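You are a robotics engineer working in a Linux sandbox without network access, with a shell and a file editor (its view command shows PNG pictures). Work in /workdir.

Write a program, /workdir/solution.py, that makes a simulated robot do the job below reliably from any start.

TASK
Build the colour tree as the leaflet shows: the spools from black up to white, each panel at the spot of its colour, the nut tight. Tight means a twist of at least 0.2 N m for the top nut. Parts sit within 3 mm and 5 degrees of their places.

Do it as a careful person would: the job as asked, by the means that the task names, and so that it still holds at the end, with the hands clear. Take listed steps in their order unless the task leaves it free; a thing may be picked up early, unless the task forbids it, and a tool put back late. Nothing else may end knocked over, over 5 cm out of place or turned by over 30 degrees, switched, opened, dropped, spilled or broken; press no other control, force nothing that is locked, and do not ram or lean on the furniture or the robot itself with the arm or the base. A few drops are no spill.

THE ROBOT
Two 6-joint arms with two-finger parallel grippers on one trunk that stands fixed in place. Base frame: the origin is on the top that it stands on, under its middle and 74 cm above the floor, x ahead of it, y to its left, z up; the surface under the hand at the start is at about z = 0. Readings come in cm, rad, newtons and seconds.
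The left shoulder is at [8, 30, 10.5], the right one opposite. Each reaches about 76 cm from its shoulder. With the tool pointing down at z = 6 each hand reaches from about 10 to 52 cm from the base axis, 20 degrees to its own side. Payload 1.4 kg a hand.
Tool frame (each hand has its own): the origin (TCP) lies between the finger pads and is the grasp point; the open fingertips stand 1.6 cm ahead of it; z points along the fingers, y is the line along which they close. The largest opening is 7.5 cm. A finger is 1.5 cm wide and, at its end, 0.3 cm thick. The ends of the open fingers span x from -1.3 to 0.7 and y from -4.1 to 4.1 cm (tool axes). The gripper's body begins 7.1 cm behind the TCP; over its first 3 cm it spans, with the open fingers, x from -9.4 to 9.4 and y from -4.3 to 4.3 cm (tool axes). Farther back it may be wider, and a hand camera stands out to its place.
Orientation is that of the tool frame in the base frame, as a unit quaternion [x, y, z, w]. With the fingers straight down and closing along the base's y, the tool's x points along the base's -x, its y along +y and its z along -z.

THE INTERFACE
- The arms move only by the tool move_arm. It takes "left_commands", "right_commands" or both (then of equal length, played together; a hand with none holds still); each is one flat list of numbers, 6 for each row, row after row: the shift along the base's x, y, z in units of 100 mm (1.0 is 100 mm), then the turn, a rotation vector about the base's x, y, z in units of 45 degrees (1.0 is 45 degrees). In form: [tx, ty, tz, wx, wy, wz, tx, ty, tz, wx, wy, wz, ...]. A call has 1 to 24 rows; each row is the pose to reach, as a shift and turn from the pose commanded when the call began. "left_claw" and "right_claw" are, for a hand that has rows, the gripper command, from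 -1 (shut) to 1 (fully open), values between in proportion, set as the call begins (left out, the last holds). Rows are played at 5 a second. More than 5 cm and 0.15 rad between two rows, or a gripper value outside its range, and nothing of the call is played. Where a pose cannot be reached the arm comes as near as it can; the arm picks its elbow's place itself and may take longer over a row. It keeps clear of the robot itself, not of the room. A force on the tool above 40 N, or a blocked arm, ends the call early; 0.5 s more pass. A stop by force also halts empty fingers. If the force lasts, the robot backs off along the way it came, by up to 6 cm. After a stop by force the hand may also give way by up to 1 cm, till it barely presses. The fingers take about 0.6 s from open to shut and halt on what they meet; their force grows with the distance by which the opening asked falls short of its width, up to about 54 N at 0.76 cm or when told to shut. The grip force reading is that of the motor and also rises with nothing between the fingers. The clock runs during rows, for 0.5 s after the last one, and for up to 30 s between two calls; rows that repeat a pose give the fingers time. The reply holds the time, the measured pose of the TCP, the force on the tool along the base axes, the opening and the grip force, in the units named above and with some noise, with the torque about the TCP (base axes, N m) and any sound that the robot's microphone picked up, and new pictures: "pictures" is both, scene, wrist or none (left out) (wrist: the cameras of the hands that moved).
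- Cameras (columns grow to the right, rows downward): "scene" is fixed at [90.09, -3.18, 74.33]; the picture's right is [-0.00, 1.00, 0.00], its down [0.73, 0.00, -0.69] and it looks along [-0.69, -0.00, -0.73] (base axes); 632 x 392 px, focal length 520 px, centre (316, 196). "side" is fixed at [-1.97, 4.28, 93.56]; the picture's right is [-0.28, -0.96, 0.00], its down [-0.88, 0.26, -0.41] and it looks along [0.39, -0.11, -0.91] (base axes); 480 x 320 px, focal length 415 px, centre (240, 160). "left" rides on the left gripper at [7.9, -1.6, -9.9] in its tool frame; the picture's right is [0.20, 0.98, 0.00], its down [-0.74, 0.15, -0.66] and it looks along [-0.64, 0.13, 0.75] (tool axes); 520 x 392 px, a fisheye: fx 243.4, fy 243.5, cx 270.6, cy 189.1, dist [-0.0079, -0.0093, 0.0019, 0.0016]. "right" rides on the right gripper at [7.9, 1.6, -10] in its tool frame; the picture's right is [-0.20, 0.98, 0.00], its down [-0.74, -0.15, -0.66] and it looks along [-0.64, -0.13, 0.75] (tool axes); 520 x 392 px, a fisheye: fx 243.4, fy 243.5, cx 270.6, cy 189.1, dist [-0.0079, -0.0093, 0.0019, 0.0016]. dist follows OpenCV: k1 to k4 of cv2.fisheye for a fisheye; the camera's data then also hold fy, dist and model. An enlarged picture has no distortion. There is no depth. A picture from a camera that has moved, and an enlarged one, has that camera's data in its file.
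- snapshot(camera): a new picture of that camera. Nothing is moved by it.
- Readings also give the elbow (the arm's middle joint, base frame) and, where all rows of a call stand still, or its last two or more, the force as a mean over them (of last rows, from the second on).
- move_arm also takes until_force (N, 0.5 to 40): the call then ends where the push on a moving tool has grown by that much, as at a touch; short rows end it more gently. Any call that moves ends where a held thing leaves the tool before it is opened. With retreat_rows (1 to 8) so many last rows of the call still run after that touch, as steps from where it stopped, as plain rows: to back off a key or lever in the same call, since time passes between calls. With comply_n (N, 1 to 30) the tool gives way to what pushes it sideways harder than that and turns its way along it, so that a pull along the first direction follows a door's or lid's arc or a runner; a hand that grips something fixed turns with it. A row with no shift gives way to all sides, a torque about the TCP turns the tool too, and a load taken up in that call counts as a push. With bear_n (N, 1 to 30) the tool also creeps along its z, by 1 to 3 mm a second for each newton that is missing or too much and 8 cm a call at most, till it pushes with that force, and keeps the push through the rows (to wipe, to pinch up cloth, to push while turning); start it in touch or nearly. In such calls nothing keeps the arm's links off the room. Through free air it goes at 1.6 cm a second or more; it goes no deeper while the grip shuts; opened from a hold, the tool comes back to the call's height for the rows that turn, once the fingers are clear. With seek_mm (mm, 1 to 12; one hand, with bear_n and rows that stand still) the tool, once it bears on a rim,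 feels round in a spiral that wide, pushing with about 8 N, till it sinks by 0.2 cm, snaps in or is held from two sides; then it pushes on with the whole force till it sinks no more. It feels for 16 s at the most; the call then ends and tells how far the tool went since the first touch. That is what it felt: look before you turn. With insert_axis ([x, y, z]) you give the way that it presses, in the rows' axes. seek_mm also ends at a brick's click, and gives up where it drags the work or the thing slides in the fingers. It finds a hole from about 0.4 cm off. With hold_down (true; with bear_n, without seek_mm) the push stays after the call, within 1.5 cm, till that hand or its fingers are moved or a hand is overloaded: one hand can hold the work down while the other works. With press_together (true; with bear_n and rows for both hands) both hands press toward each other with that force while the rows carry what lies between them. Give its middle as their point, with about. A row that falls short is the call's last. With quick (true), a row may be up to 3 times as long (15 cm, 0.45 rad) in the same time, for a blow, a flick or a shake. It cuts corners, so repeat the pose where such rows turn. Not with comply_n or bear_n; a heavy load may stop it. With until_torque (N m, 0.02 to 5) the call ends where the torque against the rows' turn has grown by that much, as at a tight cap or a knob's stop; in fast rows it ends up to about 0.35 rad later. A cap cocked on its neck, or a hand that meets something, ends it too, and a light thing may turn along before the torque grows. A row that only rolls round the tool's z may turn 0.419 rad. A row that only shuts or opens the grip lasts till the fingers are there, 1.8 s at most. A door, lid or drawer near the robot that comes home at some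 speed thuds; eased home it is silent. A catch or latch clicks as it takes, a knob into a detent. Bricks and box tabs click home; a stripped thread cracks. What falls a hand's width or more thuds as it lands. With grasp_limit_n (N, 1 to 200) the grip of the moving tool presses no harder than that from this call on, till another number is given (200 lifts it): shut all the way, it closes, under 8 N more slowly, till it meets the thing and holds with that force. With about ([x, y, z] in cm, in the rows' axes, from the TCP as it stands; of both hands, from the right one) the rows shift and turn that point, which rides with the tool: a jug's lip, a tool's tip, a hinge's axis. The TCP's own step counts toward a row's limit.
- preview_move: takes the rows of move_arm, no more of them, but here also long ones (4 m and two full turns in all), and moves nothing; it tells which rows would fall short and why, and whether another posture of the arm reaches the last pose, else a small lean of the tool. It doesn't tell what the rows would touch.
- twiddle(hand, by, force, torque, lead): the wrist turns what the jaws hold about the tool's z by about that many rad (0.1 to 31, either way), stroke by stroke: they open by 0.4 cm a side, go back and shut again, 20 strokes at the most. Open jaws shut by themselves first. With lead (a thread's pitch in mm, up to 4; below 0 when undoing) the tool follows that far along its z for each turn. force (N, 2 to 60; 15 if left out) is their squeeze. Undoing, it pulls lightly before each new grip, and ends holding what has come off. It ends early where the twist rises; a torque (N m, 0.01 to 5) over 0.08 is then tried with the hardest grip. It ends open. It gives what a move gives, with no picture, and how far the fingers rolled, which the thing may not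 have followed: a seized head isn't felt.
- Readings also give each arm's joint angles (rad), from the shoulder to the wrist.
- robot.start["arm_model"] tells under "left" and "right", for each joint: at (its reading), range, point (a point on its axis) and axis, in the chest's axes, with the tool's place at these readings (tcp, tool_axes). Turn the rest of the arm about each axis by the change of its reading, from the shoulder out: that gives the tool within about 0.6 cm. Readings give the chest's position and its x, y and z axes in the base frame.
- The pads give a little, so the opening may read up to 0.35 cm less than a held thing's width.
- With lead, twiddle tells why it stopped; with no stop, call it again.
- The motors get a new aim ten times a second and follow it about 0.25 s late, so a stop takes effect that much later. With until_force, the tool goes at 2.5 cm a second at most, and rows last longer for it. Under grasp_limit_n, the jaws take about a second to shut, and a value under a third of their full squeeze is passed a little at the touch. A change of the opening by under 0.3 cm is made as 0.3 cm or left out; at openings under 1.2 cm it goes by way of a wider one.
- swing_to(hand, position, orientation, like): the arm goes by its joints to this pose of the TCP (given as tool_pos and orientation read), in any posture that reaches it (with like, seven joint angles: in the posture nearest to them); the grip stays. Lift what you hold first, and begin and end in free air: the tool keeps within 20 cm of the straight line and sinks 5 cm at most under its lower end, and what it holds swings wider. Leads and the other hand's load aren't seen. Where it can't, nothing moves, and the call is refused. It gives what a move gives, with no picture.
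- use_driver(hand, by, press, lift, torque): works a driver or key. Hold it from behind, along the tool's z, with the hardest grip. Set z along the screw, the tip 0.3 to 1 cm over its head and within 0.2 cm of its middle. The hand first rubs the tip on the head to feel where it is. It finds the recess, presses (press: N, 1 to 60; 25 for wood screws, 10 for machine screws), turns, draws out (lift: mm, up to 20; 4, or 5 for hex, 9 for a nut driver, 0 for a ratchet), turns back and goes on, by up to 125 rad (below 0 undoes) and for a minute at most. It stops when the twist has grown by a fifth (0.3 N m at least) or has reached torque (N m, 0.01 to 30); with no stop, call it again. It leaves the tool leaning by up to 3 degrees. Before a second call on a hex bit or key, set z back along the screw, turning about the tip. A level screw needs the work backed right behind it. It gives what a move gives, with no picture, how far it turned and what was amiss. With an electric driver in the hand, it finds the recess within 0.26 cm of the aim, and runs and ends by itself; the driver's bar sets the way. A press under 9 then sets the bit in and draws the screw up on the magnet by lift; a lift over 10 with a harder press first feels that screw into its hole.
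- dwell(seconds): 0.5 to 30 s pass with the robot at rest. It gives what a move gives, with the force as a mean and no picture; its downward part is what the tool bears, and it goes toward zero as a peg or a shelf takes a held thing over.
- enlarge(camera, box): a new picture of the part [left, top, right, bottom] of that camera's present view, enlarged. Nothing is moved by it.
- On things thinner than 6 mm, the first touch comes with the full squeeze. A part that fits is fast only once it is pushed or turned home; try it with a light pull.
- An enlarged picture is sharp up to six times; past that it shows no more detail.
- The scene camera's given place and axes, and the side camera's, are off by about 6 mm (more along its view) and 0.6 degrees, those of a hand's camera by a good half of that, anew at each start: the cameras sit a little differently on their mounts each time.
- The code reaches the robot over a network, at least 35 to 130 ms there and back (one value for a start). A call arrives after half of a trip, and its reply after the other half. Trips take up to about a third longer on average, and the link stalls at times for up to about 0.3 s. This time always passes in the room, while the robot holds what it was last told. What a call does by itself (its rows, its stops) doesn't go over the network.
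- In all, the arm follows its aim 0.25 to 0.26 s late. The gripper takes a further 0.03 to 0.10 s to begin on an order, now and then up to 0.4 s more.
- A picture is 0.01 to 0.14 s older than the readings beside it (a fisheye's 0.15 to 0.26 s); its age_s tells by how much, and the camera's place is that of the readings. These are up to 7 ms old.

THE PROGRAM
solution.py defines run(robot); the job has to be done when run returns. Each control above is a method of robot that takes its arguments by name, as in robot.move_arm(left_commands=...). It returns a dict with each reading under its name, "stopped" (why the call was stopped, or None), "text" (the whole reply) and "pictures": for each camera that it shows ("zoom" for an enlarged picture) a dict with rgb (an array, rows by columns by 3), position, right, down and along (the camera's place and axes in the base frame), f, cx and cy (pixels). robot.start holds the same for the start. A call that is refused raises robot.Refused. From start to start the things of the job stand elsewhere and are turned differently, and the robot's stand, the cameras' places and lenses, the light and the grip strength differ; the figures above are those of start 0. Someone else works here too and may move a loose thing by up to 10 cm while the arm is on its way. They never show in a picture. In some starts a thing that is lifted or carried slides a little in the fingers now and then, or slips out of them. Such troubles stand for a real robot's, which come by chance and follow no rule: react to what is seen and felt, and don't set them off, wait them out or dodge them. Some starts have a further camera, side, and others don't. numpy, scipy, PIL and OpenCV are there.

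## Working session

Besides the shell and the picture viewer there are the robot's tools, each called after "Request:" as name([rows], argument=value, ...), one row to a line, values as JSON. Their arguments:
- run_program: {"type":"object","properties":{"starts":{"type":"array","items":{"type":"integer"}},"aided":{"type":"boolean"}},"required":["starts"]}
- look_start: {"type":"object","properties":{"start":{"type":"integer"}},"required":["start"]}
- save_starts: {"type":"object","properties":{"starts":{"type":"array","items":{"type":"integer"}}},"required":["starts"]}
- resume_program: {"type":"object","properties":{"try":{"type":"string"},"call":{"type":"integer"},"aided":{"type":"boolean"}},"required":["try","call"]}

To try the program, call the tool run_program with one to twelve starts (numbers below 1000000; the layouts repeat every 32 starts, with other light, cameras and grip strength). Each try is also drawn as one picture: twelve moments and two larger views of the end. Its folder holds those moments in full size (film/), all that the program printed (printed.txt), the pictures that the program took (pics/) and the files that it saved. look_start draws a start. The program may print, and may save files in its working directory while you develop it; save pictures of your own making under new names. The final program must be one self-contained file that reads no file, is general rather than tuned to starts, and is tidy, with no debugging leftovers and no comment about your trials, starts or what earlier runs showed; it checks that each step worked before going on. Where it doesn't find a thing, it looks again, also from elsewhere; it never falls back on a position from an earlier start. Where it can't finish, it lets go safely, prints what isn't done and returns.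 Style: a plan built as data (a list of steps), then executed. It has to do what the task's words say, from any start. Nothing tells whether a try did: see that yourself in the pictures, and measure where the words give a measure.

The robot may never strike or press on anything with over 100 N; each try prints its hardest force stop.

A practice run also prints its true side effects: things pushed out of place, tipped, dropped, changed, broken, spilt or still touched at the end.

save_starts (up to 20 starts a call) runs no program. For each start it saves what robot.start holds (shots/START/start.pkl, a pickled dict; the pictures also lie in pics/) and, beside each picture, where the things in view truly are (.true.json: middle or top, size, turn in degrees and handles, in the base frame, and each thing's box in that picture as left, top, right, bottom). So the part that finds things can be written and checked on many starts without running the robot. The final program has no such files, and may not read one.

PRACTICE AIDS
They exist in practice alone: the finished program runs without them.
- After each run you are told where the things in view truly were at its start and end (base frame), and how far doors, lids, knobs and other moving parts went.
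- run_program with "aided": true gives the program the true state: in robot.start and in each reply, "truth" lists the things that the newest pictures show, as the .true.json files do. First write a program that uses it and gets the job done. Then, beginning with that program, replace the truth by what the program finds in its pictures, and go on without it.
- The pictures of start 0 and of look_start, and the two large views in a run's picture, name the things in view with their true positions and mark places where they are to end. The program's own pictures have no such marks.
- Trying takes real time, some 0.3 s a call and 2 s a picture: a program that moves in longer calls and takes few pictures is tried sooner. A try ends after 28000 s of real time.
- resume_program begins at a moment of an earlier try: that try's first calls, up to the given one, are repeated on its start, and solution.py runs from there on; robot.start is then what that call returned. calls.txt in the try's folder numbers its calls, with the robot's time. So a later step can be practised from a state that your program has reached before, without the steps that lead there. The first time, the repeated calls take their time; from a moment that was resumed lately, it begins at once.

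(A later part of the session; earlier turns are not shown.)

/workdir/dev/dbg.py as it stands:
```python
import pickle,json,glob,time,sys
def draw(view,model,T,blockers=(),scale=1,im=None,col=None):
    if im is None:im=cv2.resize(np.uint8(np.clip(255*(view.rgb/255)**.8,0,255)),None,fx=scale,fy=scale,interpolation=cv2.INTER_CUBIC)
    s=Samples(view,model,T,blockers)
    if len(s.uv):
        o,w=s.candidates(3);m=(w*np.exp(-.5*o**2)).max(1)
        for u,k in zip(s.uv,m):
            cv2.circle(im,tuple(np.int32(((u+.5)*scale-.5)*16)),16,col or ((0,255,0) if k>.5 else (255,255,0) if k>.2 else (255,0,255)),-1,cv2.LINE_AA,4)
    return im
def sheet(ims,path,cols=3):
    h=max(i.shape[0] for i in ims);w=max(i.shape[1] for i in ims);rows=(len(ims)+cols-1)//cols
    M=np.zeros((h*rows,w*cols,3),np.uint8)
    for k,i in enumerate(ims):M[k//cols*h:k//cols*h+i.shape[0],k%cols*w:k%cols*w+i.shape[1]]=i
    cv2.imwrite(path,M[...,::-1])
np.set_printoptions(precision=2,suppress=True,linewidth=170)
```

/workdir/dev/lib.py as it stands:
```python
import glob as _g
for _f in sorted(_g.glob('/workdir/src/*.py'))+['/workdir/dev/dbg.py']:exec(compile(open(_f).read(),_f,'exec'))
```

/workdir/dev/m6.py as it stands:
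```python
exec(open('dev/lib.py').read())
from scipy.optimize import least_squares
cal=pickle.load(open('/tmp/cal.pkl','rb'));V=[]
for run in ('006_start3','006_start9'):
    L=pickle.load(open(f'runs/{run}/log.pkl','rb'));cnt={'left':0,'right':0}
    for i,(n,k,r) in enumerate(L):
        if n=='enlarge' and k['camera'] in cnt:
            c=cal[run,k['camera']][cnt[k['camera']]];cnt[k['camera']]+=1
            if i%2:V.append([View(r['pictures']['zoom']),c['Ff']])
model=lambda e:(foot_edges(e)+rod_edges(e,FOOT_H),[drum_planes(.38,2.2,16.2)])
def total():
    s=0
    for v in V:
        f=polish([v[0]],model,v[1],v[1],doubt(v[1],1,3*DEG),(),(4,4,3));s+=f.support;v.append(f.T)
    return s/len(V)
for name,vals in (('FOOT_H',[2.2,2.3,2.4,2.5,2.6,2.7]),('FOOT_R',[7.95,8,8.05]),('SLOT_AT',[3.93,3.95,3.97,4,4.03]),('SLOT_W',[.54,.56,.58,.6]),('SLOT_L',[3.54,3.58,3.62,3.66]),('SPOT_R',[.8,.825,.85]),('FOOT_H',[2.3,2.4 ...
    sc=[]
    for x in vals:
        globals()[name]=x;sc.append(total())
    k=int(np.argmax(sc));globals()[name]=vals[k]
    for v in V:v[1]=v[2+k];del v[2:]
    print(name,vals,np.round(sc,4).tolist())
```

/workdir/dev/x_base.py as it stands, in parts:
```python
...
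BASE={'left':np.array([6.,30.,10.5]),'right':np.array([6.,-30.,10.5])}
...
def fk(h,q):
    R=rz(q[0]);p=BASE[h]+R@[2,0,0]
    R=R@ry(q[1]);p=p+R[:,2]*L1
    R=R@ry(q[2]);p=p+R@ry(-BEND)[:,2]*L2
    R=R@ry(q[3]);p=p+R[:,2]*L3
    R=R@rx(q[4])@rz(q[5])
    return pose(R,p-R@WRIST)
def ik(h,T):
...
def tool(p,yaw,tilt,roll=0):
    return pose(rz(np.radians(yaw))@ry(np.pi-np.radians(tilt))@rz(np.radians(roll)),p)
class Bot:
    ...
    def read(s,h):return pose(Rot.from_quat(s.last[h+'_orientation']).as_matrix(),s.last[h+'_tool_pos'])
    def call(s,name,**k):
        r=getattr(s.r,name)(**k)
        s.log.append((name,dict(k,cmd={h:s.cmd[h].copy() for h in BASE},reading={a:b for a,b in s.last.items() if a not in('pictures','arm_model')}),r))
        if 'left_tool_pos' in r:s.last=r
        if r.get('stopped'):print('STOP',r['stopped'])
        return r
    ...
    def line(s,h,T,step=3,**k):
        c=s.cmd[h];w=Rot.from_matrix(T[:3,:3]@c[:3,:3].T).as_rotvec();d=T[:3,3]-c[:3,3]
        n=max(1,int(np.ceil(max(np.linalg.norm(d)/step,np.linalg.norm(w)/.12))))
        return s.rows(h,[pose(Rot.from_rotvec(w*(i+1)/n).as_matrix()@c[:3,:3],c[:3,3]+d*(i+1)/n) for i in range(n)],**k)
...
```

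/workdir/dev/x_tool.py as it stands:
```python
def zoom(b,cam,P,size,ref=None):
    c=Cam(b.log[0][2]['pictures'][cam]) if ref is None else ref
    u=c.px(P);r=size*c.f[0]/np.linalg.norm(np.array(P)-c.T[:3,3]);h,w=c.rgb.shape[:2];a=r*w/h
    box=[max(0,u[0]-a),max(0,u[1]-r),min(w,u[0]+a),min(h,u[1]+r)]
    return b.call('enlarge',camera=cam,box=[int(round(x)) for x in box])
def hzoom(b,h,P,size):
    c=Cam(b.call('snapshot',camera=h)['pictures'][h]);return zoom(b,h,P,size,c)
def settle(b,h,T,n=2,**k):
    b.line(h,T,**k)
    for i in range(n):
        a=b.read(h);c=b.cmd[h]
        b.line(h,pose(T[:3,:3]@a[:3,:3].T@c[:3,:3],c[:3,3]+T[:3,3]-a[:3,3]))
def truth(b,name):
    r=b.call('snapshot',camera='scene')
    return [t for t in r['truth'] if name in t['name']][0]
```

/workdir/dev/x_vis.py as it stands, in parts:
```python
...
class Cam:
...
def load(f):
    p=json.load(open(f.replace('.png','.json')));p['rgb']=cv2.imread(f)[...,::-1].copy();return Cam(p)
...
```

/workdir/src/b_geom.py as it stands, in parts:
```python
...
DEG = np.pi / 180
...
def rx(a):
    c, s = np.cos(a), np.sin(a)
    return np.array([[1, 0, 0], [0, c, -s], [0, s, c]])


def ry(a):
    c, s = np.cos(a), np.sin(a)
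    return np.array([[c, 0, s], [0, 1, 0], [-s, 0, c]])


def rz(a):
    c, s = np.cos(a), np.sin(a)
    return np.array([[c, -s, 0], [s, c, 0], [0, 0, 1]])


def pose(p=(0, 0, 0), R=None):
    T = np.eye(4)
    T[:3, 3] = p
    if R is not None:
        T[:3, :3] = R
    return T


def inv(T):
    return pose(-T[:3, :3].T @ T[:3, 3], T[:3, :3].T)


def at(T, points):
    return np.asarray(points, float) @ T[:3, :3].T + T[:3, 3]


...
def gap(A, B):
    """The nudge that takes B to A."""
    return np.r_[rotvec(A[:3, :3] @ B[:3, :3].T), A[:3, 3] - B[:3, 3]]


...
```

```bash
cd /workdir; sed -i 's/^FOOT_R, FOOT_H, SPOT_AT, SPOT_R = .*/FOOT_R, FOOT_H, SPOT_AT, SPOT_R = 8.0, 2.6, 6.85, 0.8/; s/^SLOT_AT, SLOT_L, SLOT_W, SLOT_FLOOR = .*/SLOT_AT, SLOT_L, SLOT_W, SLOT_FLOOR = 3.93, 3.6, 0.56, 1.08/' src/b_geom.py; python3 dev/m5.py >/dev/null; sed -i "s/^for name,vals in .*/for name,vals in (('SPOT_AT',[6.8,6.825,6.85,6.875]),('FOOT_H',[2.5,2.6,2.7,2.8]),('SLOT_AT',[3.88,3.9,3.93,3.95]),('FOOT_R',[7.95,8,8.05]),('SPOT_R',[.78,.8,.82]),('SLOT_L',[3.54,3.58,3.62]),('FOOT_H',[2.5,2.6,2.7,2.8])):/" dev/m6.py; python3 dev/m6.py
cat > dev/m7.py <<'EOF'
exec(open('dev/lib.py').read())
from scipy.optimize import least_squares
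sys.path.insert(0,'dev');import x_base as K
cal=pickle.load(open('/tmp/cal.pkl','rb'))
def frames(h,q):
    R=rz(q[0]);p=K.BASE[h]+R@[2,0,0];ax=[Z,R[:,1],R[:,1],R[:,1]];pt=[K.BASE[h],p]
    R=R@ry(q[1]);p=p+R[:,2]*K.L1;pt.append(p)
    R=R@ry(q[2]);p=p+R@ry(-K.BEND)[:,2]*K.L2;pt.append(p)
    R=R@ry(q[3]);p=p+R[:,2]*K.L3;pt+=[p,p];ax.append(R[:,0]);R=R@rx(q[4]);ax.append(R[:,2])
    return np.array(ax),np.array(pt)
for (run,h),D in cal.items():
    D=[d for d in D if d['sup']>.8];A=[];b=[];W=[]
    Tt=[pose(d['reading'][h+'_tool_pos'],Rotation.from_quat(d['reading'][h+'_orientation']).as_matrix()) for d in D]
    M=[inv(t)@d['given'] for t,d in zip(Tt,D)];print(run,h,len(D),'mount',np.mean([m[:3,3] for m in M],0),np.std([m[:3,3] for m in M],0))
    for d,t in zip(D,Tt):
        q=K.ik(h,t);ax,pt=frames(h,q);C=d['given'];J=np.c_[ax,np.cross(ax,C[:3,3]-pt)].T
        Jm=np.zeros((6,6));Jm[:3,:3]=Jm[3:,3:]=C[:3,:3]
        com=[(pt[1]+pt[2])/2,(pt[2]+pt[3])/2,pt[4],at(t,[-4,0,-9])];m=[1.2,1.,.5,.7];first=[1,2,3,5]
        tau=np.array([sum(mm*ax[j]@np.cross(c-pt[j],-Z)*.0981 for c,mm,f in zip(com,m,first) if f>=j) for j in range(6)])
        d['tau']=tau;d['q']=q
        Jb=np.array([np.r_[e,np.cross(e,C[:3,3]-K.BASE[h])] for e in (X,Y)]+[np.r_[0,0,0,e] for e in (X,Y,Z)]).T
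        A.append(np.c_[J,Jm,(J*tau)[:,1:],(J*np.tanh(tau/.03))[:,4:],Jb,J*np.sin(q),J*np.cos(q)]);b.append(gap(d['C'],C))
        S=np.eye(6);S[3:,:3]=-np.cross(np.eye(3),C[:3,3]-d['Ff'][:3,3]);W.append(np.linalg.cholesky(np.linalg.inv(S@d['cov']@S.T*4+np.diag([.1*DEG]*3+[.03]*3)**2)).T)
    sig=np.r_[[2*DEG]*6,[.35*DEG]*3,[.3]*3,[.5*DEG]*5,[1*DEG]*2,[.3*DEG]*2,[.1]*3,[.5*DEG]*12]
    for n in (12,17,19,24,36):
        a=np.concatenate([w@x[:,:n] for w,x in zip(W,A)]);y=np.concatenate([w@x for w,x in zip(W,b)])
        x=np.linalg.solve(a.T@a+np.diag(sig[:n]**-2),a.T@y);r=np.array([bb-aa[:,:n]@x for aa,bb in zip(A,b)])
        rt=np.array([e[3:]+np.cross(e[:3],t[:3,3]-d['given'][:3,3]) for e,t,d in zip(r,Tt,D)])
        print('  ',n,'chi',np.sqrt(np.mean((y-a@x)**2)).round(2),'rot',r[:,:3].std(0)/DEG,'tcp',rt.std(0))
        if n==19:print('      off',x[:6]/DEG,'mount',x[6:9]/DEG,x[9:12],'flex',x[12:17]/DEG,'play',x[17:19]/DEG);R19=np.c_[r[:,:3]/DEG,rt]
    if run=='006_start3' and h=='left':print(R19[1:11])
EOF
python3 dev/m7.py
```

```text
SPOT_AT [6.8, 6.825, 6.85, 6.875] [0.9094, 0.9115, 0.9095, 0.9042]
FOOT_H [2.5, 2.6, 2.7, 2.8] [0.9071, 0.9116, 0.9055, 0.8971]
SLOT_AT [3.88, 3.9, 3.93, 3.95] [0.9085, 0.9115, 0.9116, 0.9095]
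FOOT_R [7.95, 8, 8.05] [0.9047, 0.9116, 0.9071]
SPOT_R [0.78, 0.8, 0.82] [0.9075, 0.9117, 0.9059]
SLOT_L [3.54, 3.58, 3.62] [0.9095, 0.9115, 0.9118]
FOOT_H [2.5, 2.6, 2.7, 2.8] [0.9071, 0.9115, 0.9054, 0.8969]
006_start3 left 26 mount [ 7.9  -1.63 -9.92] [0.02 0.02 0.02]
   12 chi 0.91 rot [0.17 0.2  0.18] tcp [0.09 0.08 0.09]
   17 chi 0.84 rot [0.21 0.17 0.18] tcp [0.08 0.09 0.07]
   19 chi 0.78 rot [0.17 0.17 0.19] tcp [0.07 0.09 0.07]
      off [ 1.54  0.89 -1.84  2.3   1.21  1.57] mount [-0.34  0.09  0.04] [ 0.25 -0.48 -0.2 ] flex [-0.05  0.31  0.18 -0.13  0.01] play [-0.02  0.54]
   24 chi 0.64 rot [0.14 0.16 0.16] tcp [0.07 0.08 0.05]
   36 chi 0.62 rot [0.15 0.16 0.14] tcp [0.07 0.07 0.05]
[[ 0.13 -0.18 -0.07 -0.03  0.06  0.03]
 [ 0.06  0.01  0.11  0.05  0.03  0.03]
 [ 0.05 -0.   -0.2  -0.12 -0.06  0.03]
 [ 0.07  0.01 -0.14 -0.1  -0.11  0.05]
 [ 0.06  0.01  0.13  0.07  0.02  0.03]
 [ 0.08  0.02  0.08  0.1   0.03  0.02]
 [ 0.1  -0.01  0.1   0.05  0.04  0.02]
 [ 0.06  0.   -0.19 -0.08 -0.08  0.01]
 [ 0.03  0.28 -0.06  0.01 -0.08  0.03]
 [-0.43 -0.17 -0.08  0.04  0.05 -0.07]]
006_start3 right 26 mount [ 7.85  1.66 -9.93] [0.04 0.05 0.02]
   12 chi 1.23 rot [0.35 0.37 0.16] tcp [0.14 0.09 0.11]
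   17 chi 1.17 rot [0.36 0.38 0.17] tcp [0.14 0.09 0.1 ]
   19 chi 1.17 rot [0.35 0.36 0.18] tcp [0.14 0.09 0.1 ]
      off [ 0.43  1.45 -2.82  1.65  2.15 -4.37] mount [-0.15  0.12 -0.19] [0.21 0.03 0.09] flex [-0.01  0.38 -0.07 -0.22  0.  ] play [-0.02  0.29]
   24 chi 0.89 rot [0.31 0.37 0.14] tcp [0.14 0.08 0.06]
   36 chi 0.85 rot [0.29 0.37 0.14] tcp [0.14 0.08 0.06]
006_start9 left 26 mount [ 7.9  -1.66 -9.92] [0.03 0.03 0.02]
   12 chi 1.29 rot [0.24 0.22 0.27] tcp [0.13 0.15 0.13]
   17 chi 1.25 rot [0.24 0.2  0.26] tcp [0.12 0.16 0.14]
   19 chi 1.22 rot [0.16 0.2  0.26] tcp [0.12 0.15 0.15]
      off [ 0.89  1.07 -1.65  2.27 -0.08 -0.35] mount [ 0.17 -0.08 -0.12] [ 0.1  -0.11 -0.38] flex [0.03 0.21 0.16 0.19 0.01] play [-0.16  0.43]
   24 chi 0.85 rot [0.16 0.14 0.21] tcp [0.07 0.12 0.08]
   36 chi 0.78 rot [0.15 0.12 0.19] tcp [0.08 0.1  0.08]
006_start9 right 26 mount [  7.94   1.6  -10.01] [0.06 0.06 0.02]
   12 chi 1.3 rot [0.36 0.2  0.19] tcp [0.11 0.11 0.15]
   17 chi 1.22 rot [0.3 0.2 0.2] tcp [0.1  0.11 0.13]
   19 chi 1.2 rot [0.27 0.22 0.19] tcp [0.1  0.11 0.13]
      off [ 0.96  0.34 -0.02 -0.35  2.24 -0.89] mount [-0.28  0.09 -0.07] [0.18 0.08 0.14] flex [ 0.09  0.04  0.58 -0.09 -0.  ] play [-0.05 -0.23]
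   24 chi 0.84 rot [0.14 0.18 0.14] tcp [0.1  0.08 0.05]
   36 chi 0.8 rot [0.14 0.17 0.14] tcp [0.09 0.08 0.05]
```

```bash
cd /workdir; sed -i 's/^FOOT_R, FOOT_H, SPOT_AT, SPOT_R = .*/FOOT_R, FOOT_H, SPOT_AT, SPOT_R = 8.0, 2.6, 6.83, 0.8/; s/SLOT_FLOOR = 3.93/SLOT_FLOOR = 3.91/' src/b_geom.py; cat > dev/m8.py <<'EOF'
exec(open('dev/lib.py').read())
sys.path.insert(0,'dev');import x_base as K
for run in ('003_start0','006_start3','006_start9'):
    L=pickle.load(open(f'runs/{run}/log.pkl','rb'))
    for h in ('left','right'):
        rows=[];prev=None
        for i,(n,k,r) in enumerate(L):
            if n=='move_arm' and h+'_commands' in k:
                qc=K.ik(h,k['cmd'][h]);q=K.ik(h,pose(r[h+'_tool_pos'],Rotation.from_quat(r[h+'_orientation']).as_matrix()))
                if prev is not None:rows.append(np.r_[(qc-q)/DEG,(q-prev)/DEG])
                prev=q
        rows=np.array(rows)
        if len(rows)<10:continue
        print(run,h)
        for j in range(6):
            e,d=rows[:,j],rows[:,6+j]
            f=lambda m:f'{e[m].mean():5.2f}+-{e[m].std():.2f}({m.sum()})' if m.any() else '-'
            print('  j',j,'big+',f(d>3),'big-',f(d<-3),'small+',f((d>.12)&(d<3)),'small-',f((d<-.12)&(d>-3)))
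        if run=='003_start0':print(rows[-38:-14])
EOF
python3 dev/m8.py
```

```text
003_start0 right
  j 0 big+  0.15+-0.22(4) big- -0.37+-0.37(4) small+ -0.00+-0.16(10) small- -0.06+-0.27(11)
  j 1 big+  0.11+-0.17(4) big- -0.19+-0.19(5) small+  0.15+-0.13(7) small- -0.14+-0.09(12)
  j 2 big+  0.01+-0.38(5) big- -0.24+-0.19(3) small+  0.23+-0.12(13) small- -0.06+-0.26(15)
  j 3 big+  0.91+-0.50(5) big- -0.77+-0.50(4) small+  0.02+-0.71(12) small- -0.43+-0.32(6)
  j 4 big+  0.90+-0.70(5) big- -1.20+-0.56(2) small+  0.05+-0.30(9) small- -0.08+-0.38(8)
  j 5 big+  1.37+-0.48(5) big- -1.74+-0.17(3) small+  0.21+-0.36(8) small- -0.42+-0.21(9)
[[ 0.06  0.04 -0.14 -0.6  -0.27 -0.49 -0.04  0.37 -0.22 -0.05 -0.06 -0.02]
 [-0.06  0.19 -0.21 -0.62 -0.47 -0.54 -0.07  0.1  -0.15 -0.02  0.1  -0.1 ]
 [-0.1   0.26 -0.36 -0.63 -0.47 -0.59 -0.14  0.19 -0.06 -0.02 -0.11 -0.11]
 [-0.22  0.22 -0.33 -0.53 -0.57 -0.67 -0.07  0.29 -0.26 -0.14 -0.01 -0.07]
 [-0.   -0.09 -0.01 -0.55 -0.41 -0.39 -0.03  0.05 -0.1   0.06 -0.05 -0.13]
 [-0.12 -0.11  0.05 -0.31 -0.4  -0.36  0.3  -0.23  0.17 -0.2   0.09  0.12]
 [ 0.   -0.11  0.07 -0.3  -0.15 -0.05  0.07 -0.26  0.2   0.02 -0.14 -0.15]
 [ 0.04 -0.21  0.2  -0.35 -0.09  0.08  0.15 -0.15  0.08  0.08  0.06  0.02]
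 [ 0.11 -0.27  0.31 -0.22  0.03  0.15  0.13 -0.19  0.11 -0.1  -0.01  0.09]
 [ 0.08 -0.21  0.22 -0.19  0.09  0.36  0.22 -0.32  0.3   0.01  0.05 -0.06]
 [ 0.3   0.02  0.06 -0.24  0.35  0.62  0.03 -0.04 -0.    0.02 -0.12 -0.05]
 [ 0.07  0.08  0.06 -0.39  0.25  0.42  0.48  0.13 -0.16  0.12  0.24  0.41]
 [ 0.22  0.1  -0.12 -0.42  0.55  0.59  0.1   0.18  0.   -0.   -0.15  0.03]
 [ 0.15  0.25 -0.34 -0.27  0.37  0.57  0.32  0.05  0.06 -0.17  0.32  0.22]
 [ 0.05 -0.02  0.17 -0.48  0.42  0.46  0.34  0.47 -0.69  0.18  0.09  0.31]
 [ 0.07  0.08 -0.1  -0.47  0.32  0.35  0.23  0.1   0.1  -0.04  0.24  0.31]
 [-0.04 -0.02 -0.   -0.33  0.32  0.24 -0.13 -0.1   0.08 -0.11 -0.14 -0.09]
 [-0.07 -0.28  0.25 -0.35  0.17  0.15 -0.22  0.06 -0.09  0.05  0.01 -0.11]
 [-0.05 -0.16  0.12 -0.21  0.08 -0.03 -0.26 -0.32  0.3  -0.11 -0.05 -0.02]
 [-0.31 -0.37  0.44 -0.36 -0.25 -0.45  0.01  0.01 -0.15  0.18  0.18  0.22]
 [-0.29 -0.27  0.4  -0.31 -0.31 -0.53 -0.27 -0.29  0.2  -0.03 -0.08 -0.13]
 [-0.37 -0.25  0.32 -0.27 -0.4  -0.73 -0.17 -0.22  0.24 -0.01 -0.06 -0.  ]
 [-0.08 -0.19 -0.18  0.18 -0.26 -0.59 -0.29  0.01  0.09 -0.11 -0.14 -0.14]
 [-0.05 -0.12 -0.22  0.39 -0.31 -0.51 -0.03  0.01 -0.38  0.13  0.04 -0.08]]
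006_start3 left
  j 0 big+  0.15+-0.21(4) big- -0.04+-0.19(6) small+ -0.07+-0.09(11) small- -0.14+-0.13(7)
  j 1 big+  0.14+-0.13(6) big- -0.22+-0.11(9) small+  0.03+-0.03(4) small- -0.18+-0.13(5)
  j 2 big+  0.14+-0.20(6) big- -0.05+-0.19(8) small+  0.15+-0.01(2) small- -0.06+-0.16(8)
  j 3 big+  0.37+-0.22(6) big- -0.56+-0.25(9) small+  0.29+-0.13(6) small-  0.28+-0.00(1)
  j 4 big+  0.57+-0.20(5) big- -0.53+-0.14(6) small+  0.19+-0.47(3) small- -0.47+-0.31(4)
  j 5 big+  0.65+-0.17(7) big- -0.65+-0.28(8) small+  0.24+-0.27(4) small- -0.60+-0.17(5)
006_start3 right
  j 0 big+  0.07+-0.08(7) big-  0.07+-0.08(6) small+  0.12+-0.06(8) small-  0.02+-0.09(7)
  j 1 big+  0.39+-0.17(5) big-  0.08+-0.25(8) small+  0.18+-0.20(6) small-  0.15+-0.00(1)
  j 2 big+ -0.12+-0.29(8) big- -0.29+-0.32(7) small+ -0.58+-0.23(3) small- -0.00+-0.12(3)
  j 3 big+  0.68+-0.21(6) big- -0.61+-0.32(8) small+  0.41+-0.18(4) small-  0.20+-0.29(2)
  j 4 big+  0.44+-0.18(8) big- -0.39+-0.18(5) small+  0.13+-0.03(2) small- -0.05+-0.00(1)
  j 5 big+  0.56+-0.12(7) big- -0.58+-0.10(7) small+  0.53+-0.15(5) small- -0.24+-0.29(4)
006_start9 left
  j 0 big+  0.18+-0.03(3) big-  0.04+-0.33(7) small+  0.07+-0.18(10) small- -0.17+-0.10(7)
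  j 1 big+  0.17+-0.22(7) big- -0.20+-0.32(9) small+  0.19+-0.11(3) small- -0.19+-0.05(4)
  j 2 big+  0.34+-0.40(6) big- -0.11+-0.52(7) small+  0.06+-0.21(5) small- -0.24+-0.21(6)
  j 3 big+  0.44+-0.26(6) big- -0.89+-0.38(9) small+  0.73+-0.23(2) small- -0.01+-0.31(4)
  j 4 big+  0.59+-0.09(6) big- -0.63+-0.14(6) small+  0.85+-0.00(1) small- -0.55+-0.03(3)
  j 5 big+  0.83+-0.37(7) big- -0.39+-0.39(8) small+  0.45+-0.21(5) small- -0.49+-0.18(5)
006_start9 right
  j 0 big+  0.16+-0.11(7) big- -0.19+-0.41(6) small+  0.12+-0.13(7) small- -0.10+-0.06(7)
  j 1 big+  0.29+-0.45(5) big-  0.01+-0.47(7) small+  0.50+-0.20(4) small- -0.28+-0.29(6)
  j 2 big+ -0.21+-0.59(7) big- -0.56+-0.56(7) small+  0.02+-0.42(8) small- -0.39+-0.78(3)
  j 3 big+  0.73+-0.39(5) big- -0.41+-0.29(9) small+  0.28+-0.71(5) small- -0.48+-0.51(3)
  j 4 big+  0.50+-0.25(6) big- -0.42+-0.25(7) small+  0.21+-0.35(4) small-  0.57+-0.00(1)
  j 5 big+  0.62+-0.18(7) big- -0.62+-0.34(8) small+  0.58+-0.18(3) small- -0.36+-0.27(3)
```

```bash
cd /workdir; cat > dev/e5.py <<'EOF'
np.set_printoptions(precision=2,suppress=True,linewidth=200)
def run(robot):
    b=Bot(robot);h='right'
    c=b.cmd[h].copy();c[2,3]+=3;b.line(h,c)
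    b.line(h,tool([34,-12,22],38,35))
    p=b.call('snapshot',camera=h)['pictures'][h];M=np.linalg.inv(b.read(h))@Cam(p).T
    def show(tag,r):
        qc=ik(h,b.cmd[h]);j=np.delete(r[h+'_joint angles'],2)-[0,0,0,0,np.pi/2,0]
        s=''
        if r.get('pictures'):s=np.degrees(qc-ik(h,Cam(r['pictures'][h]).T@np.linalg.inv(M)))
        print(tag,r['time'],np.degrees(qc-ik(h,b.read(h))),np.degrees(qc-j),s,r[h+'_contact_force'])
    for t in (.5,.5,.5,.5,1,2,4):show('dwell',b.call('dwell',seconds=t))
    for j in (0,1,3):
      for sg in (1,-1):
        for i in range(5):
            q=ik(h,b.cmd[h]);q[j]+=sg*np.radians(.1 if j<3 else .25);show(f'{j} {sg}',b.rows(h,[fk(h,q)]*2,pictures='wrist'))
EOF
cat dev/x_base.py dev/x_vis.py dev/x_tool.py dev/e5.py > solution.py
```

```text
(no output)
```

Request:
run_program(starts=[0])

```text
start 0: the program ran to its end; ended at 47 s after 40 calls; force stops 0; side effects: none; picture: runs/007_start0/film.png
truly, at the start (base frame, cm): colour tree foot middle [40.0, -3.3, 8.2], turned 161.0 degrees; black spool middle [8.1, -11.7, 1.2], turned -48.0 degrees; dark grey spool middle [21.2, 2.6, 1.2], turned 59.0 degrees; middle grey spool middle [30.2, -26.7, 1.2], turned -100.0 degrees; light grey spool middle [15.1, -3.5, 1.2], turned 4.0 degrees; white spool middle [16.7, 9.6, 1.2], turned -3.0 degrees; red colour panel middle [43.7, -25.5, 7.4], turned 11.0 degrees; orange colour panel middle [44.5, 19.7, 7.4], turned -33.0 degrees; yellow colour panel middle [44.9, -31.6, 7.4], turned 11.0 degrees; green colour panel middle [42.5, -19.5, 7.4], turned 11.0 degrees; blue colour panel middle [41.1, 14.5, 7.4], turned -33.0 degrees; purple colour panel middle [47.9, 25.1, 7.3], turned -33.0 degrees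; top disc middle [25.2, 18.5, 0.4], turned -100.0 degrees; top nut middle [27.9, -36.2, 0.9], turned -19.0 degrees; slotted stand middle [43.3, 20.2, 1.1], turned -33.0 degrees; slotted stand middle [42.5, -26.0, 1.1], turned 11.0 degrees
truly, at the end (base frame, cm): colour tree foot middle [40.0, -3.3, 8.2], turned 161.0 degrees; black spool middle [8.1, -11.7, 1.2], turned -48.0 degrees; dark grey spool middle [21.2, 2.6, 1.2], turned 59.0 degrees; middle grey spool middle [30.2, -26.7, 1.2], turned -100.0 degrees; light grey spool middle [15.1, -3.5, 1.2], turned 4.0 degrees; white spool middle [16.7, 9.6, 1.2], turned -3.0 degrees; red colour panel middle [43.7, -25.5, 7.4], turned 11.0 degrees; orange colour panel middle [44.5, 19.7, 7.4], turned -33.0 degrees; yellow colour panel middle [44.9, -31.6, 7.4], turned 11.0 degrees; green colour panel middle [42.5, -19.5, 7.4], turned 11.0 degrees; blue colour panel middle [41.1, 14.5, 7.4], turned -33.0 degrees; purple colour panel middle [47.9, 25.1, 7.3], turned -33.0 degrees; top disc middle [25.2, 18.5, 0.4], turned -100.0 degrees; top nut middle [27.9, -36.2, 0.9], turned -19.0 degrees; slotted stand middle [43.3, 20.2, 1.1], turned -33.0 degrees; slotted stand middle [42.5, -26.0, 1.1], turned 11.0 degrees
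8 -0.06] [-0.2   0.11 -0.11 -0.41 -0.18 -0.04] [-0.23  0.2  -0.2  -0.59 -0.1  -0.19] [0.6, 0.8, 1.3]
1 1 30.4 [ 0.11 -0.32  0.6  -0.54  0.06 -0.03] [-0.03 -0.19  0.41 -0.41 -0.07 -0.04] [ 0.02 -0.24  0.5  -0.66 -0.05 -0.16] [-1.5, -0.5, -2.1]
1 1 31.4 [ 0.09 -0.15  0.5  -0.48  0.06 -0.01] [-0.03 -0.09  0.41 -0.35 -0.07 -0.04] [ 0.   -0.12  0.46 -0.64 -0.06 -0.16] [-0.4, 0.8, 0.6]
1 -1 32.5 [ 0.09 -0.24  0.47 -0.45  0.06 -0.01] [-0.03 -0.19  0.41 -0.35 -0.07 -0.04] [ 0.   -0.22  0.44 -0.63 -0.06 -0.16] [-0.8, 1.3, 0.8]
1 -1 33.5 [ 0.07 -0.36  0.51 -0.48  0.05 -0.03] [-0.03 -0.29  0.41 -0.41 -0.07 -0.04] [ 0.01 -0.34  0.48 -0.64 -0.05 -0.15] [-1.1, 0.1, -1.2]
1 -1 34.5 [ 0.08 -0.48  0.53 -0.47  0.06 -0.02] [-0.03 -0.39  0.41 -0.41 -0.07 -0.04] [ 0.01 -0.44  0.48 -0.64 -0.05 -0.15] [-1.3, -0.1, 0.1]
1 -1 35.5 [-0.16 -0.16  0.09 -0.47 -0.02 -0.01] [-0.2  -0.21  0.01 -0.35 -0.18 -0.04] [-0.26 -0.15  0.09 -0.64 -0.15 -0.22] [1.5, 1.1, 1.4]
1 -1 36.5 [-0.16 -0.27  0.12 -0.5  -0.02 -0.01] [-0.2  -0.31  0.06 -0.35 -0.18 -0.04] [-0.25 -0.26  0.12 -0.65 -0.14 -0.21] [1.1, -1.6, -0.3]
3 1 37.5 [-0.1   0.   -0.02 -0.15 -0.07 -0.05] [-0.09  0.04  0.01 -0.1  -0.18 -0.04] [-0.17  0.03 -0.04 -0.34 -0.13 -0.2 ] [0.6, 0.6, 1.6]
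3 1 38.5 [-0.13 -0.03  0.03  0.08 -0.09 -0.08] [-0.09 -0.08  0.01  0.09 -0.07 -0.04] [-0.15  0.01 -0.   -0.1  -0.06 -0.17] [1.5, 0.9, 0.6]
3 1 39.5 [-0.08  0.01  0.    0.32 -0.06 -0.04] [-0.09  0.04  0.01  0.34 -0.07 -0.04] [-0.12  0.05 -0.04  0.15 -0.07 -0.18] [3.1, 0.3, 2.1]
3 1 40.5 [-0.18 -0.02 -0.01  0.49 -0.19 -0.09] [-0.2  -0.08  0.01  0.48 -0.18 -0.04] [-0.19 -0.06  0.05  0.26 -0.11 -0.18] [-1.4, -0.5, -1.8]
3 1 41.6 [-0.18 -0.02  0.01  0.71 -0.19 -0.09] [-0.2  -0.08  0.06  0.73 -0.18 -0.04] [-0.19 -0.06  0.04  0.51 -0.11 -0.18] [-0.7, -1.3, -1.1]
3 -1 42.7 [-0.14 -0.04  0.01  0.49 -0.17 -0.06] [-0.09 -0.08  0.06  0.48 -0.18 -0.04] [-0.17 -0.09  0.07  0.25 -0.11 -0.19] [-0.8, -1.5, -1.3]
3 -1 43.7 [-0.03 -0.28  0.39  0.21 -0.16 -0.07] [-0.03 -0.36  0.46  0.11 -0.07 -0.04] [-0.09 -0.35  0.52 -0.13 -0.09 -0.2 ] [-2.4, -1.4, -2.5]
3 -1 44.7 [-0.01 -0.15  0.17 -0.06 -0.13 -0.06] [-0.03 -0.31  0.29 -0.14 -0.07 -0.04] [-0.04 -0.26  0.33 -0.37 -0.06 -0.2 ] [2.2, 1.4, 0.4]
3 -1 45.7 [-0.03 -0.19  0.2  -0.31 -0.14 -0.08] [-0.03 -0.31  0.29 -0.39 -0.07 -0.04] [-0.07 -0.27  0.34 -0.62 -0.06 -0.21] [-0.8, -1.0, -1.9]
3 -1 46.7 [ 0.05 -0.03 -0.03 -0.49 -0.   -0.07] [-0.03 -0.08  0.06 -0.52 -0.07 -0.04] [-0.05 -0.09  0.04 -0.76 -0.08 -0.24] [0.3, 0.2, 0.0]
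```

```bash
cd /workdir; head -24 runs/007_start0/printed.txt
```

```text
dwell 4.2 [-0.27 -0.14  0.18 -1.01 -0.19 -0.74] [-0.2  -0.19  0.29 -1.15 -0.07 -0.73]  [-0.5, 0.0, -0.2]
dwell 5.3 [-0.27 -0.15  0.21 -1.04 -0.19 -0.74] [-0.2  -0.19  0.29 -1.15 -0.07 -0.73]  [0.2, -0.6, -0.5]
dwell 6.4 [-0.27 -0.15  0.21 -1.04 -0.19 -0.74] [-0.2  -0.19  0.29 -1.15 -0.07 -0.73]  [-0.1, -0.8, 0.4]
dwell 7.5 [-0.28 -0.19  0.26 -1.05 -0.2  -0.74] [-0.2  -0.19  0.29 -1.15 -0.07 -0.73]  [-0.1, 0.0, 0.3]
dwell 9.1 [-0.28 -0.19  0.26 -1.05 -0.2  -0.74] [-0.2  -0.19  0.29 -1.15 -0.07 -0.73]  [-0.6, -0.1, 0.2]
dwell 11.6 [-0.28 -0.19  0.29 -1.08 -0.2  -0.74] [-0.2  -0.19  0.29 -1.04 -0.07 -0.73]  [0.6, 0.1, 0.1]
dwell 16.2 [-0.23 -0.08  0.14 -0.89 -0.08 -0.7 ] [-0.32 -0.19  0.29 -1.04 -0.07 -0.67]  [0.5, 0.7, 0.3]
0 1 17.2 [-0.13 -0.08  0.17 -0.91 -0.08 -0.7 ] [-0.22 -0.19  0.29 -1.04 -0.07 -0.67] [-0.19 -0.16  0.31 -1.25 -0.1  -0.82] [0.3, -0.5, -0.5]
0 1 18.2 [-0.1  -0.14  0.23 -0.83 -0.18 -0.48] [-0.12 -0.19  0.18 -0.75 -0.07 -0.55] [-0.09 -0.15  0.25 -0.99 -0.07 -0.64] [2.2, 1.0, 1.7]
0 1 19.2 [-0.07 -0.08  0.13 -0.74 -0.11 -0.57] [-0.13 -0.19  0.18 -0.75 -0.18 -0.55] [-0.11 -0.16  0.24 -0.97 -0.09 -0.66] [1.4, 0.1, 1.2]
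0 1 20.3 [-0.09 -0.16  0.15 -0.7  -0.15 -0.56] [-0.09 -0.19  0.18 -0.75 -0.18 -0.55] [-0.1  -0.13  0.17 -0.92 -0.14 -0.66] [1.8, 0.3, 1.5]
0 1 21.3 [ 0.1  -0.17  0.15 -0.66  0.01 -0.52] [ 0.07 -0.19  0.18 -0.75 -0.07 -0.44] [ 0.05 -0.19  0.22 -0.94 -0.07 -0.59] [-1.5, -2.0, -0.7]
0 -1 22.4 [ 0.05 -0.15  0.43 -0.75 -0.11 -0.41] [ 0.08 -0.19  0.46 -0.75 -0.07 -0.33] [ 0.09 -0.22  0.56 -1.01 -0.06 -0.51] [-0.3, 0.4, 0.1]
0 -1 23.4 [ 0.02 -0.1   0.32 -0.7  -0.04 -0.24] [ 0.1  -0.19  0.41 -0.75 -0.07 -0.27] [ 0.02 -0.21  0.5  -1.   -0.04 -0.37] [1.1, 0.3, 0.6]
0 -1 24.4 [ 0.09 -0.2   0.45 -0.77 -0.04 -0.07] [ 0.11 -0.19  0.41 -0.75  0.04 -0.04] [ 0.15 -0.15  0.43 -0.98  0.06 -0.11] [-0.5, 0.2, 0.3]
0 -1 25.4 [-0.09 -0.24  0.48 -0.78 -0.06 -0.03] [-0.1  -0.19  0.46 -0.75 -0.07 -0.04] [-0.07 -0.17  0.46 -0.98 -0.05 -0.15] [-0.6, -1.4, -1.8]
0 -1 26.4 [-0.09 -0.23  0.49 -0.79 -0.04 -0.06] [-0.09 -0.19  0.46 -0.75 -0.07 -0.04] [-0.08 -0.17  0.48 -0.99 -0.03 -0.12] [0.4, 0.4, 0.4]
1 1 27.4 [-0.16 -0.07  0.24 -0.76 -0.17 -0.12] [-0.09 -0.09  0.18 -0.75 -0.07 -0.04] [-0.15 -0.02  0.26 -0.98 -0.09 -0.18] [2.0, 1.1, 1.4]
1 1 28.4 [-0.11  0.08  0.01 -0.56 -0.17 -0.18] [-0.09  0.01  0.06 -0.52 -0.07 -0.04] [-0.1   0.04  0.07 -0.77 -0.1  -0.21] [0.6, 0.3, 1.5]
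1 1 29.4 [-0.27  0.19 -0.2  -0.36 -0.18 -0.06] [-0.2   0.11 -0.11 -0.41 -0.18 -0.04] [-0.23  0.2  -0.2  -0.59 -0.1  -0.19] [0.6, 0.8, 1.3]
1 1 30.4 [ 0.11 -0.32  0.6  -0.54  0.06 -0.03] [-0.03 -0.19  0.41 -0.41 -0.07 -0.04] [ 0.02 -0.24  0.5  -0.66 -0.05 -0.16] [-1.5, -0.5, -2.1]
1 1 31.4 [ 0.09 -0.15  0.5  -0.48  0.06 -0.01] [-0.03 -0.09  0.41 -0.35 -0.07 -0.04] [ 0.   -0.12  0.46 -0.64 -0.06 -0.16] [-0.4, 0.8, 0.6]
1 -1 32.5 [ 0.09 -0.24  0.47 -0.45  0.06 -0.01] [-0.03 -0.19  0.41 -0.35 -0.07 -0.04] [ 0.   -0.22  0.44 -0.63 -0.06 -0.16] [-0.8, 1.3, 0.8]
1 -1 33.5 [ 0.07 -0.36  0.51 -0.48  0.05 -0.03] [-0.03 -0.29  0.41 -0.41 -0.07 -0.04] [ 0.01 -0.34  0.48 -0.64 -0.05 -0.15] [-1.1, 0.1, -1.2]
```

```bash
cd /workdir; ls; ls src dev runs shots; cat src/a_head.py src/b_geom.py
```

```text
dev
mont.py
pics
runs
shots
solution.py
src
start0
dev:
dbg.py
e1.py
e2.py
e3.py
e4.py
e5.py
kin0.py
lib.py
m1.py
m2.py
m3.py
m4.py
m5.py
m6.py
m7.py
m8.py
x_base.py
x_tool.py
x_vis.py

runs:
002_start0
003_start0
004_start0
005_start0
006_start3
006_start9
007_start0

shots:
0
1
10
11
12
13
14
15
2
3
4
5
6
7
8
9

src:
a_head.py
b_geom.py
d_vision.py
"""Builds the colour tree: five spools, six panels, the top disc and the nut.

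Lengths are in cm and poses are 4x4 matrices in the base frame. The heavy foot is the
reference: each hand finds its own true pose from pictures of it, and a part is steered
to its place by what the hand's camera sees of both.
"""
import itertools

import cv2
import numpy as np
from scipy.spatial.transform import Rotation


# ---------------------------------------------------------------- geometry

X, Y, Z = np.eye(3)
DEG = np.pi / 180
norm = np.linalg.norm


def rx(a):
    c, s = np.cos(a), np.sin(a)
    return np.array([[1, 0, 0], [0, c, -s], [0, s, c]])


def ry(a):
    c, s = np.cos(a), np.sin(a)
    return np.array([[c, 0, s], [0, 1, 0], [-s, 0, c]])


def rz(a):
    c, s = np.cos(a), np.sin(a)
    return np.array([[c, -s, 0], [s, c, 0], [0, 0, 1]])


def pose(p=(0, 0, 0), R=None):
    T = np.eye(4)
    T[:3, 3] = p
    if R is not None:
        T[:3, :3] = R
    return T


def inv(T):
    return pose(-T[:3, :3].T @ T[:3, 3], T[:3, :3].T)


def at(T, points):
    return np.asarray(points, float) @ T[:3, :3].T + T[:3, 3]


def unit(v):
    return v / (norm(v, axis=-1, keepdims=True) + 1e-12)


def wrap(a):
    return (a + np.pi) % (2 * np.pi) - np.pi


def heading(v):
    return np.arctan2(v[1], v[0])


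def turn(w):
    return cv2.Rodrigues(np.asarray(w, float))[0]


def rotvec(R):
    return Rotation.from_matrix(R).as_rotvec()


def lean(T):
    return np.arccos(np.clip(T[2, 2], -1, 1))


def shifted(T, d):
    return pose(d) @ T


def nudged(T, d):
    """T turned about its own origin by d[:3] and shifted by d[3:]."""
    return pose(T[:3, 3] + d[3:], turn(d[:3]) @ T[:3, :3])


def gap(A, B):
    """The nudge that takes B to A."""
    return np.r_[rotvec(A[:3, :3] @ B[:3, :3].T), A[:3, 3] - B[:3, 3]]


def swung(T, w, centre):
    R = turn(w)
    return pose(centre - R @ centre, R) @ T


def doubt(T, shift=0.0, tilt=0.0, pivot=None, axes=np.eye(3)):
    """Covariance of a nudge of T: shifts along the axes, and turns about them at pivot."""
    arm = T[:3, 3] - (T[:3, 3] if pivot is None else pivot)
    turns = (axes * tilt).T
    rows = np.r_[np.c_[turns, np.cross(turns, arm)], np.c_[np.zeros((3, 3)), (axes * shift).T]]
    return rows.T @ rows + 1e-10 * np.eye(6)


# ---------------------------------------------------------------- the parts

COLOURS = ('red', 'orange', 'yellow', 'green', 'blue', 'purple')
HUE = dict(zip(COLOURS, (3, 22, 44, 122, 218, 278)))
CELLS = dict(red=(3, 5, 5, 3, 2), orange=(3, 3, 5, 5, 3), yellow=(3, 3, 3, 4, 5),
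             green=(3, 4, 5, 4, 2), blue=(4, 5, 4, 3, 2), purple=(5, 4, 3, 3, 2))
CELL_W, CELL_H, TAB_W, TAB_H, THICK = 1.5, 2.4, 3.5, 1.5, 0.5
SPOOLS = ('black', 'dark grey', 'middle grey', 'light grey', 'white')
RADIUS = dict(zip(SPOOLS, (1.9, 1.775, 1.65, 1.525, 1.4)), disc=2.8, nut=1.4)
HEIGHT = dict(dict.fromkeys(SPOOLS, 2.4), disc=0.8, nut=1.7)
FOOT_R, FOOT_H, SPOT_AT, SPOT_R = 8.0, 2.6, 6.83, 0.8
SLOT_AT, SLOT_L, SLOT_W, SLOT_FLOOR = 3.91, 3.6, 0.56, 1.08
ROD_R, ROD_TOP = 0.4, 16.3


def panel_boxes(colour):
    """A panel as boxes (low, high). Origin: middle of the tab's end; x outward, z up."""
    x0, y = -TAB_W / 2, THICK / 2
    boxes = [((x0, -y, 0), (-x0, y, TAB_H))]
    row = 0
    for cells, run in itertools.groupby(CELLS[colour]):
        top = row + len(list(run))
        boxes.append(((x0, -y, TAB_H + row * CELL_H), (x0 + cells * CELL_W, y, TAB_H + top * CELL_H)))
        row = top
    return np.array(boxes)


def panel_outline(colour):
    """The corners (x, z) of a panel, anticlockwise."""
    corners = [(-TAB_W / 2, 0)]
    for low, high in panel_boxes(colour):
        corners += [(high[0], low[2]), (high[0], high[2])]
    return np.array(corners + [(-TAB_W / 2, corners[-1][1])])


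def slot_pose(foot, colour):
    R = rz(COLOURS.index(colour) * np.pi / 3)
    return foot @ pose(R @ [SLOT_AT, 0, SLOT_FLOOR], R)
```

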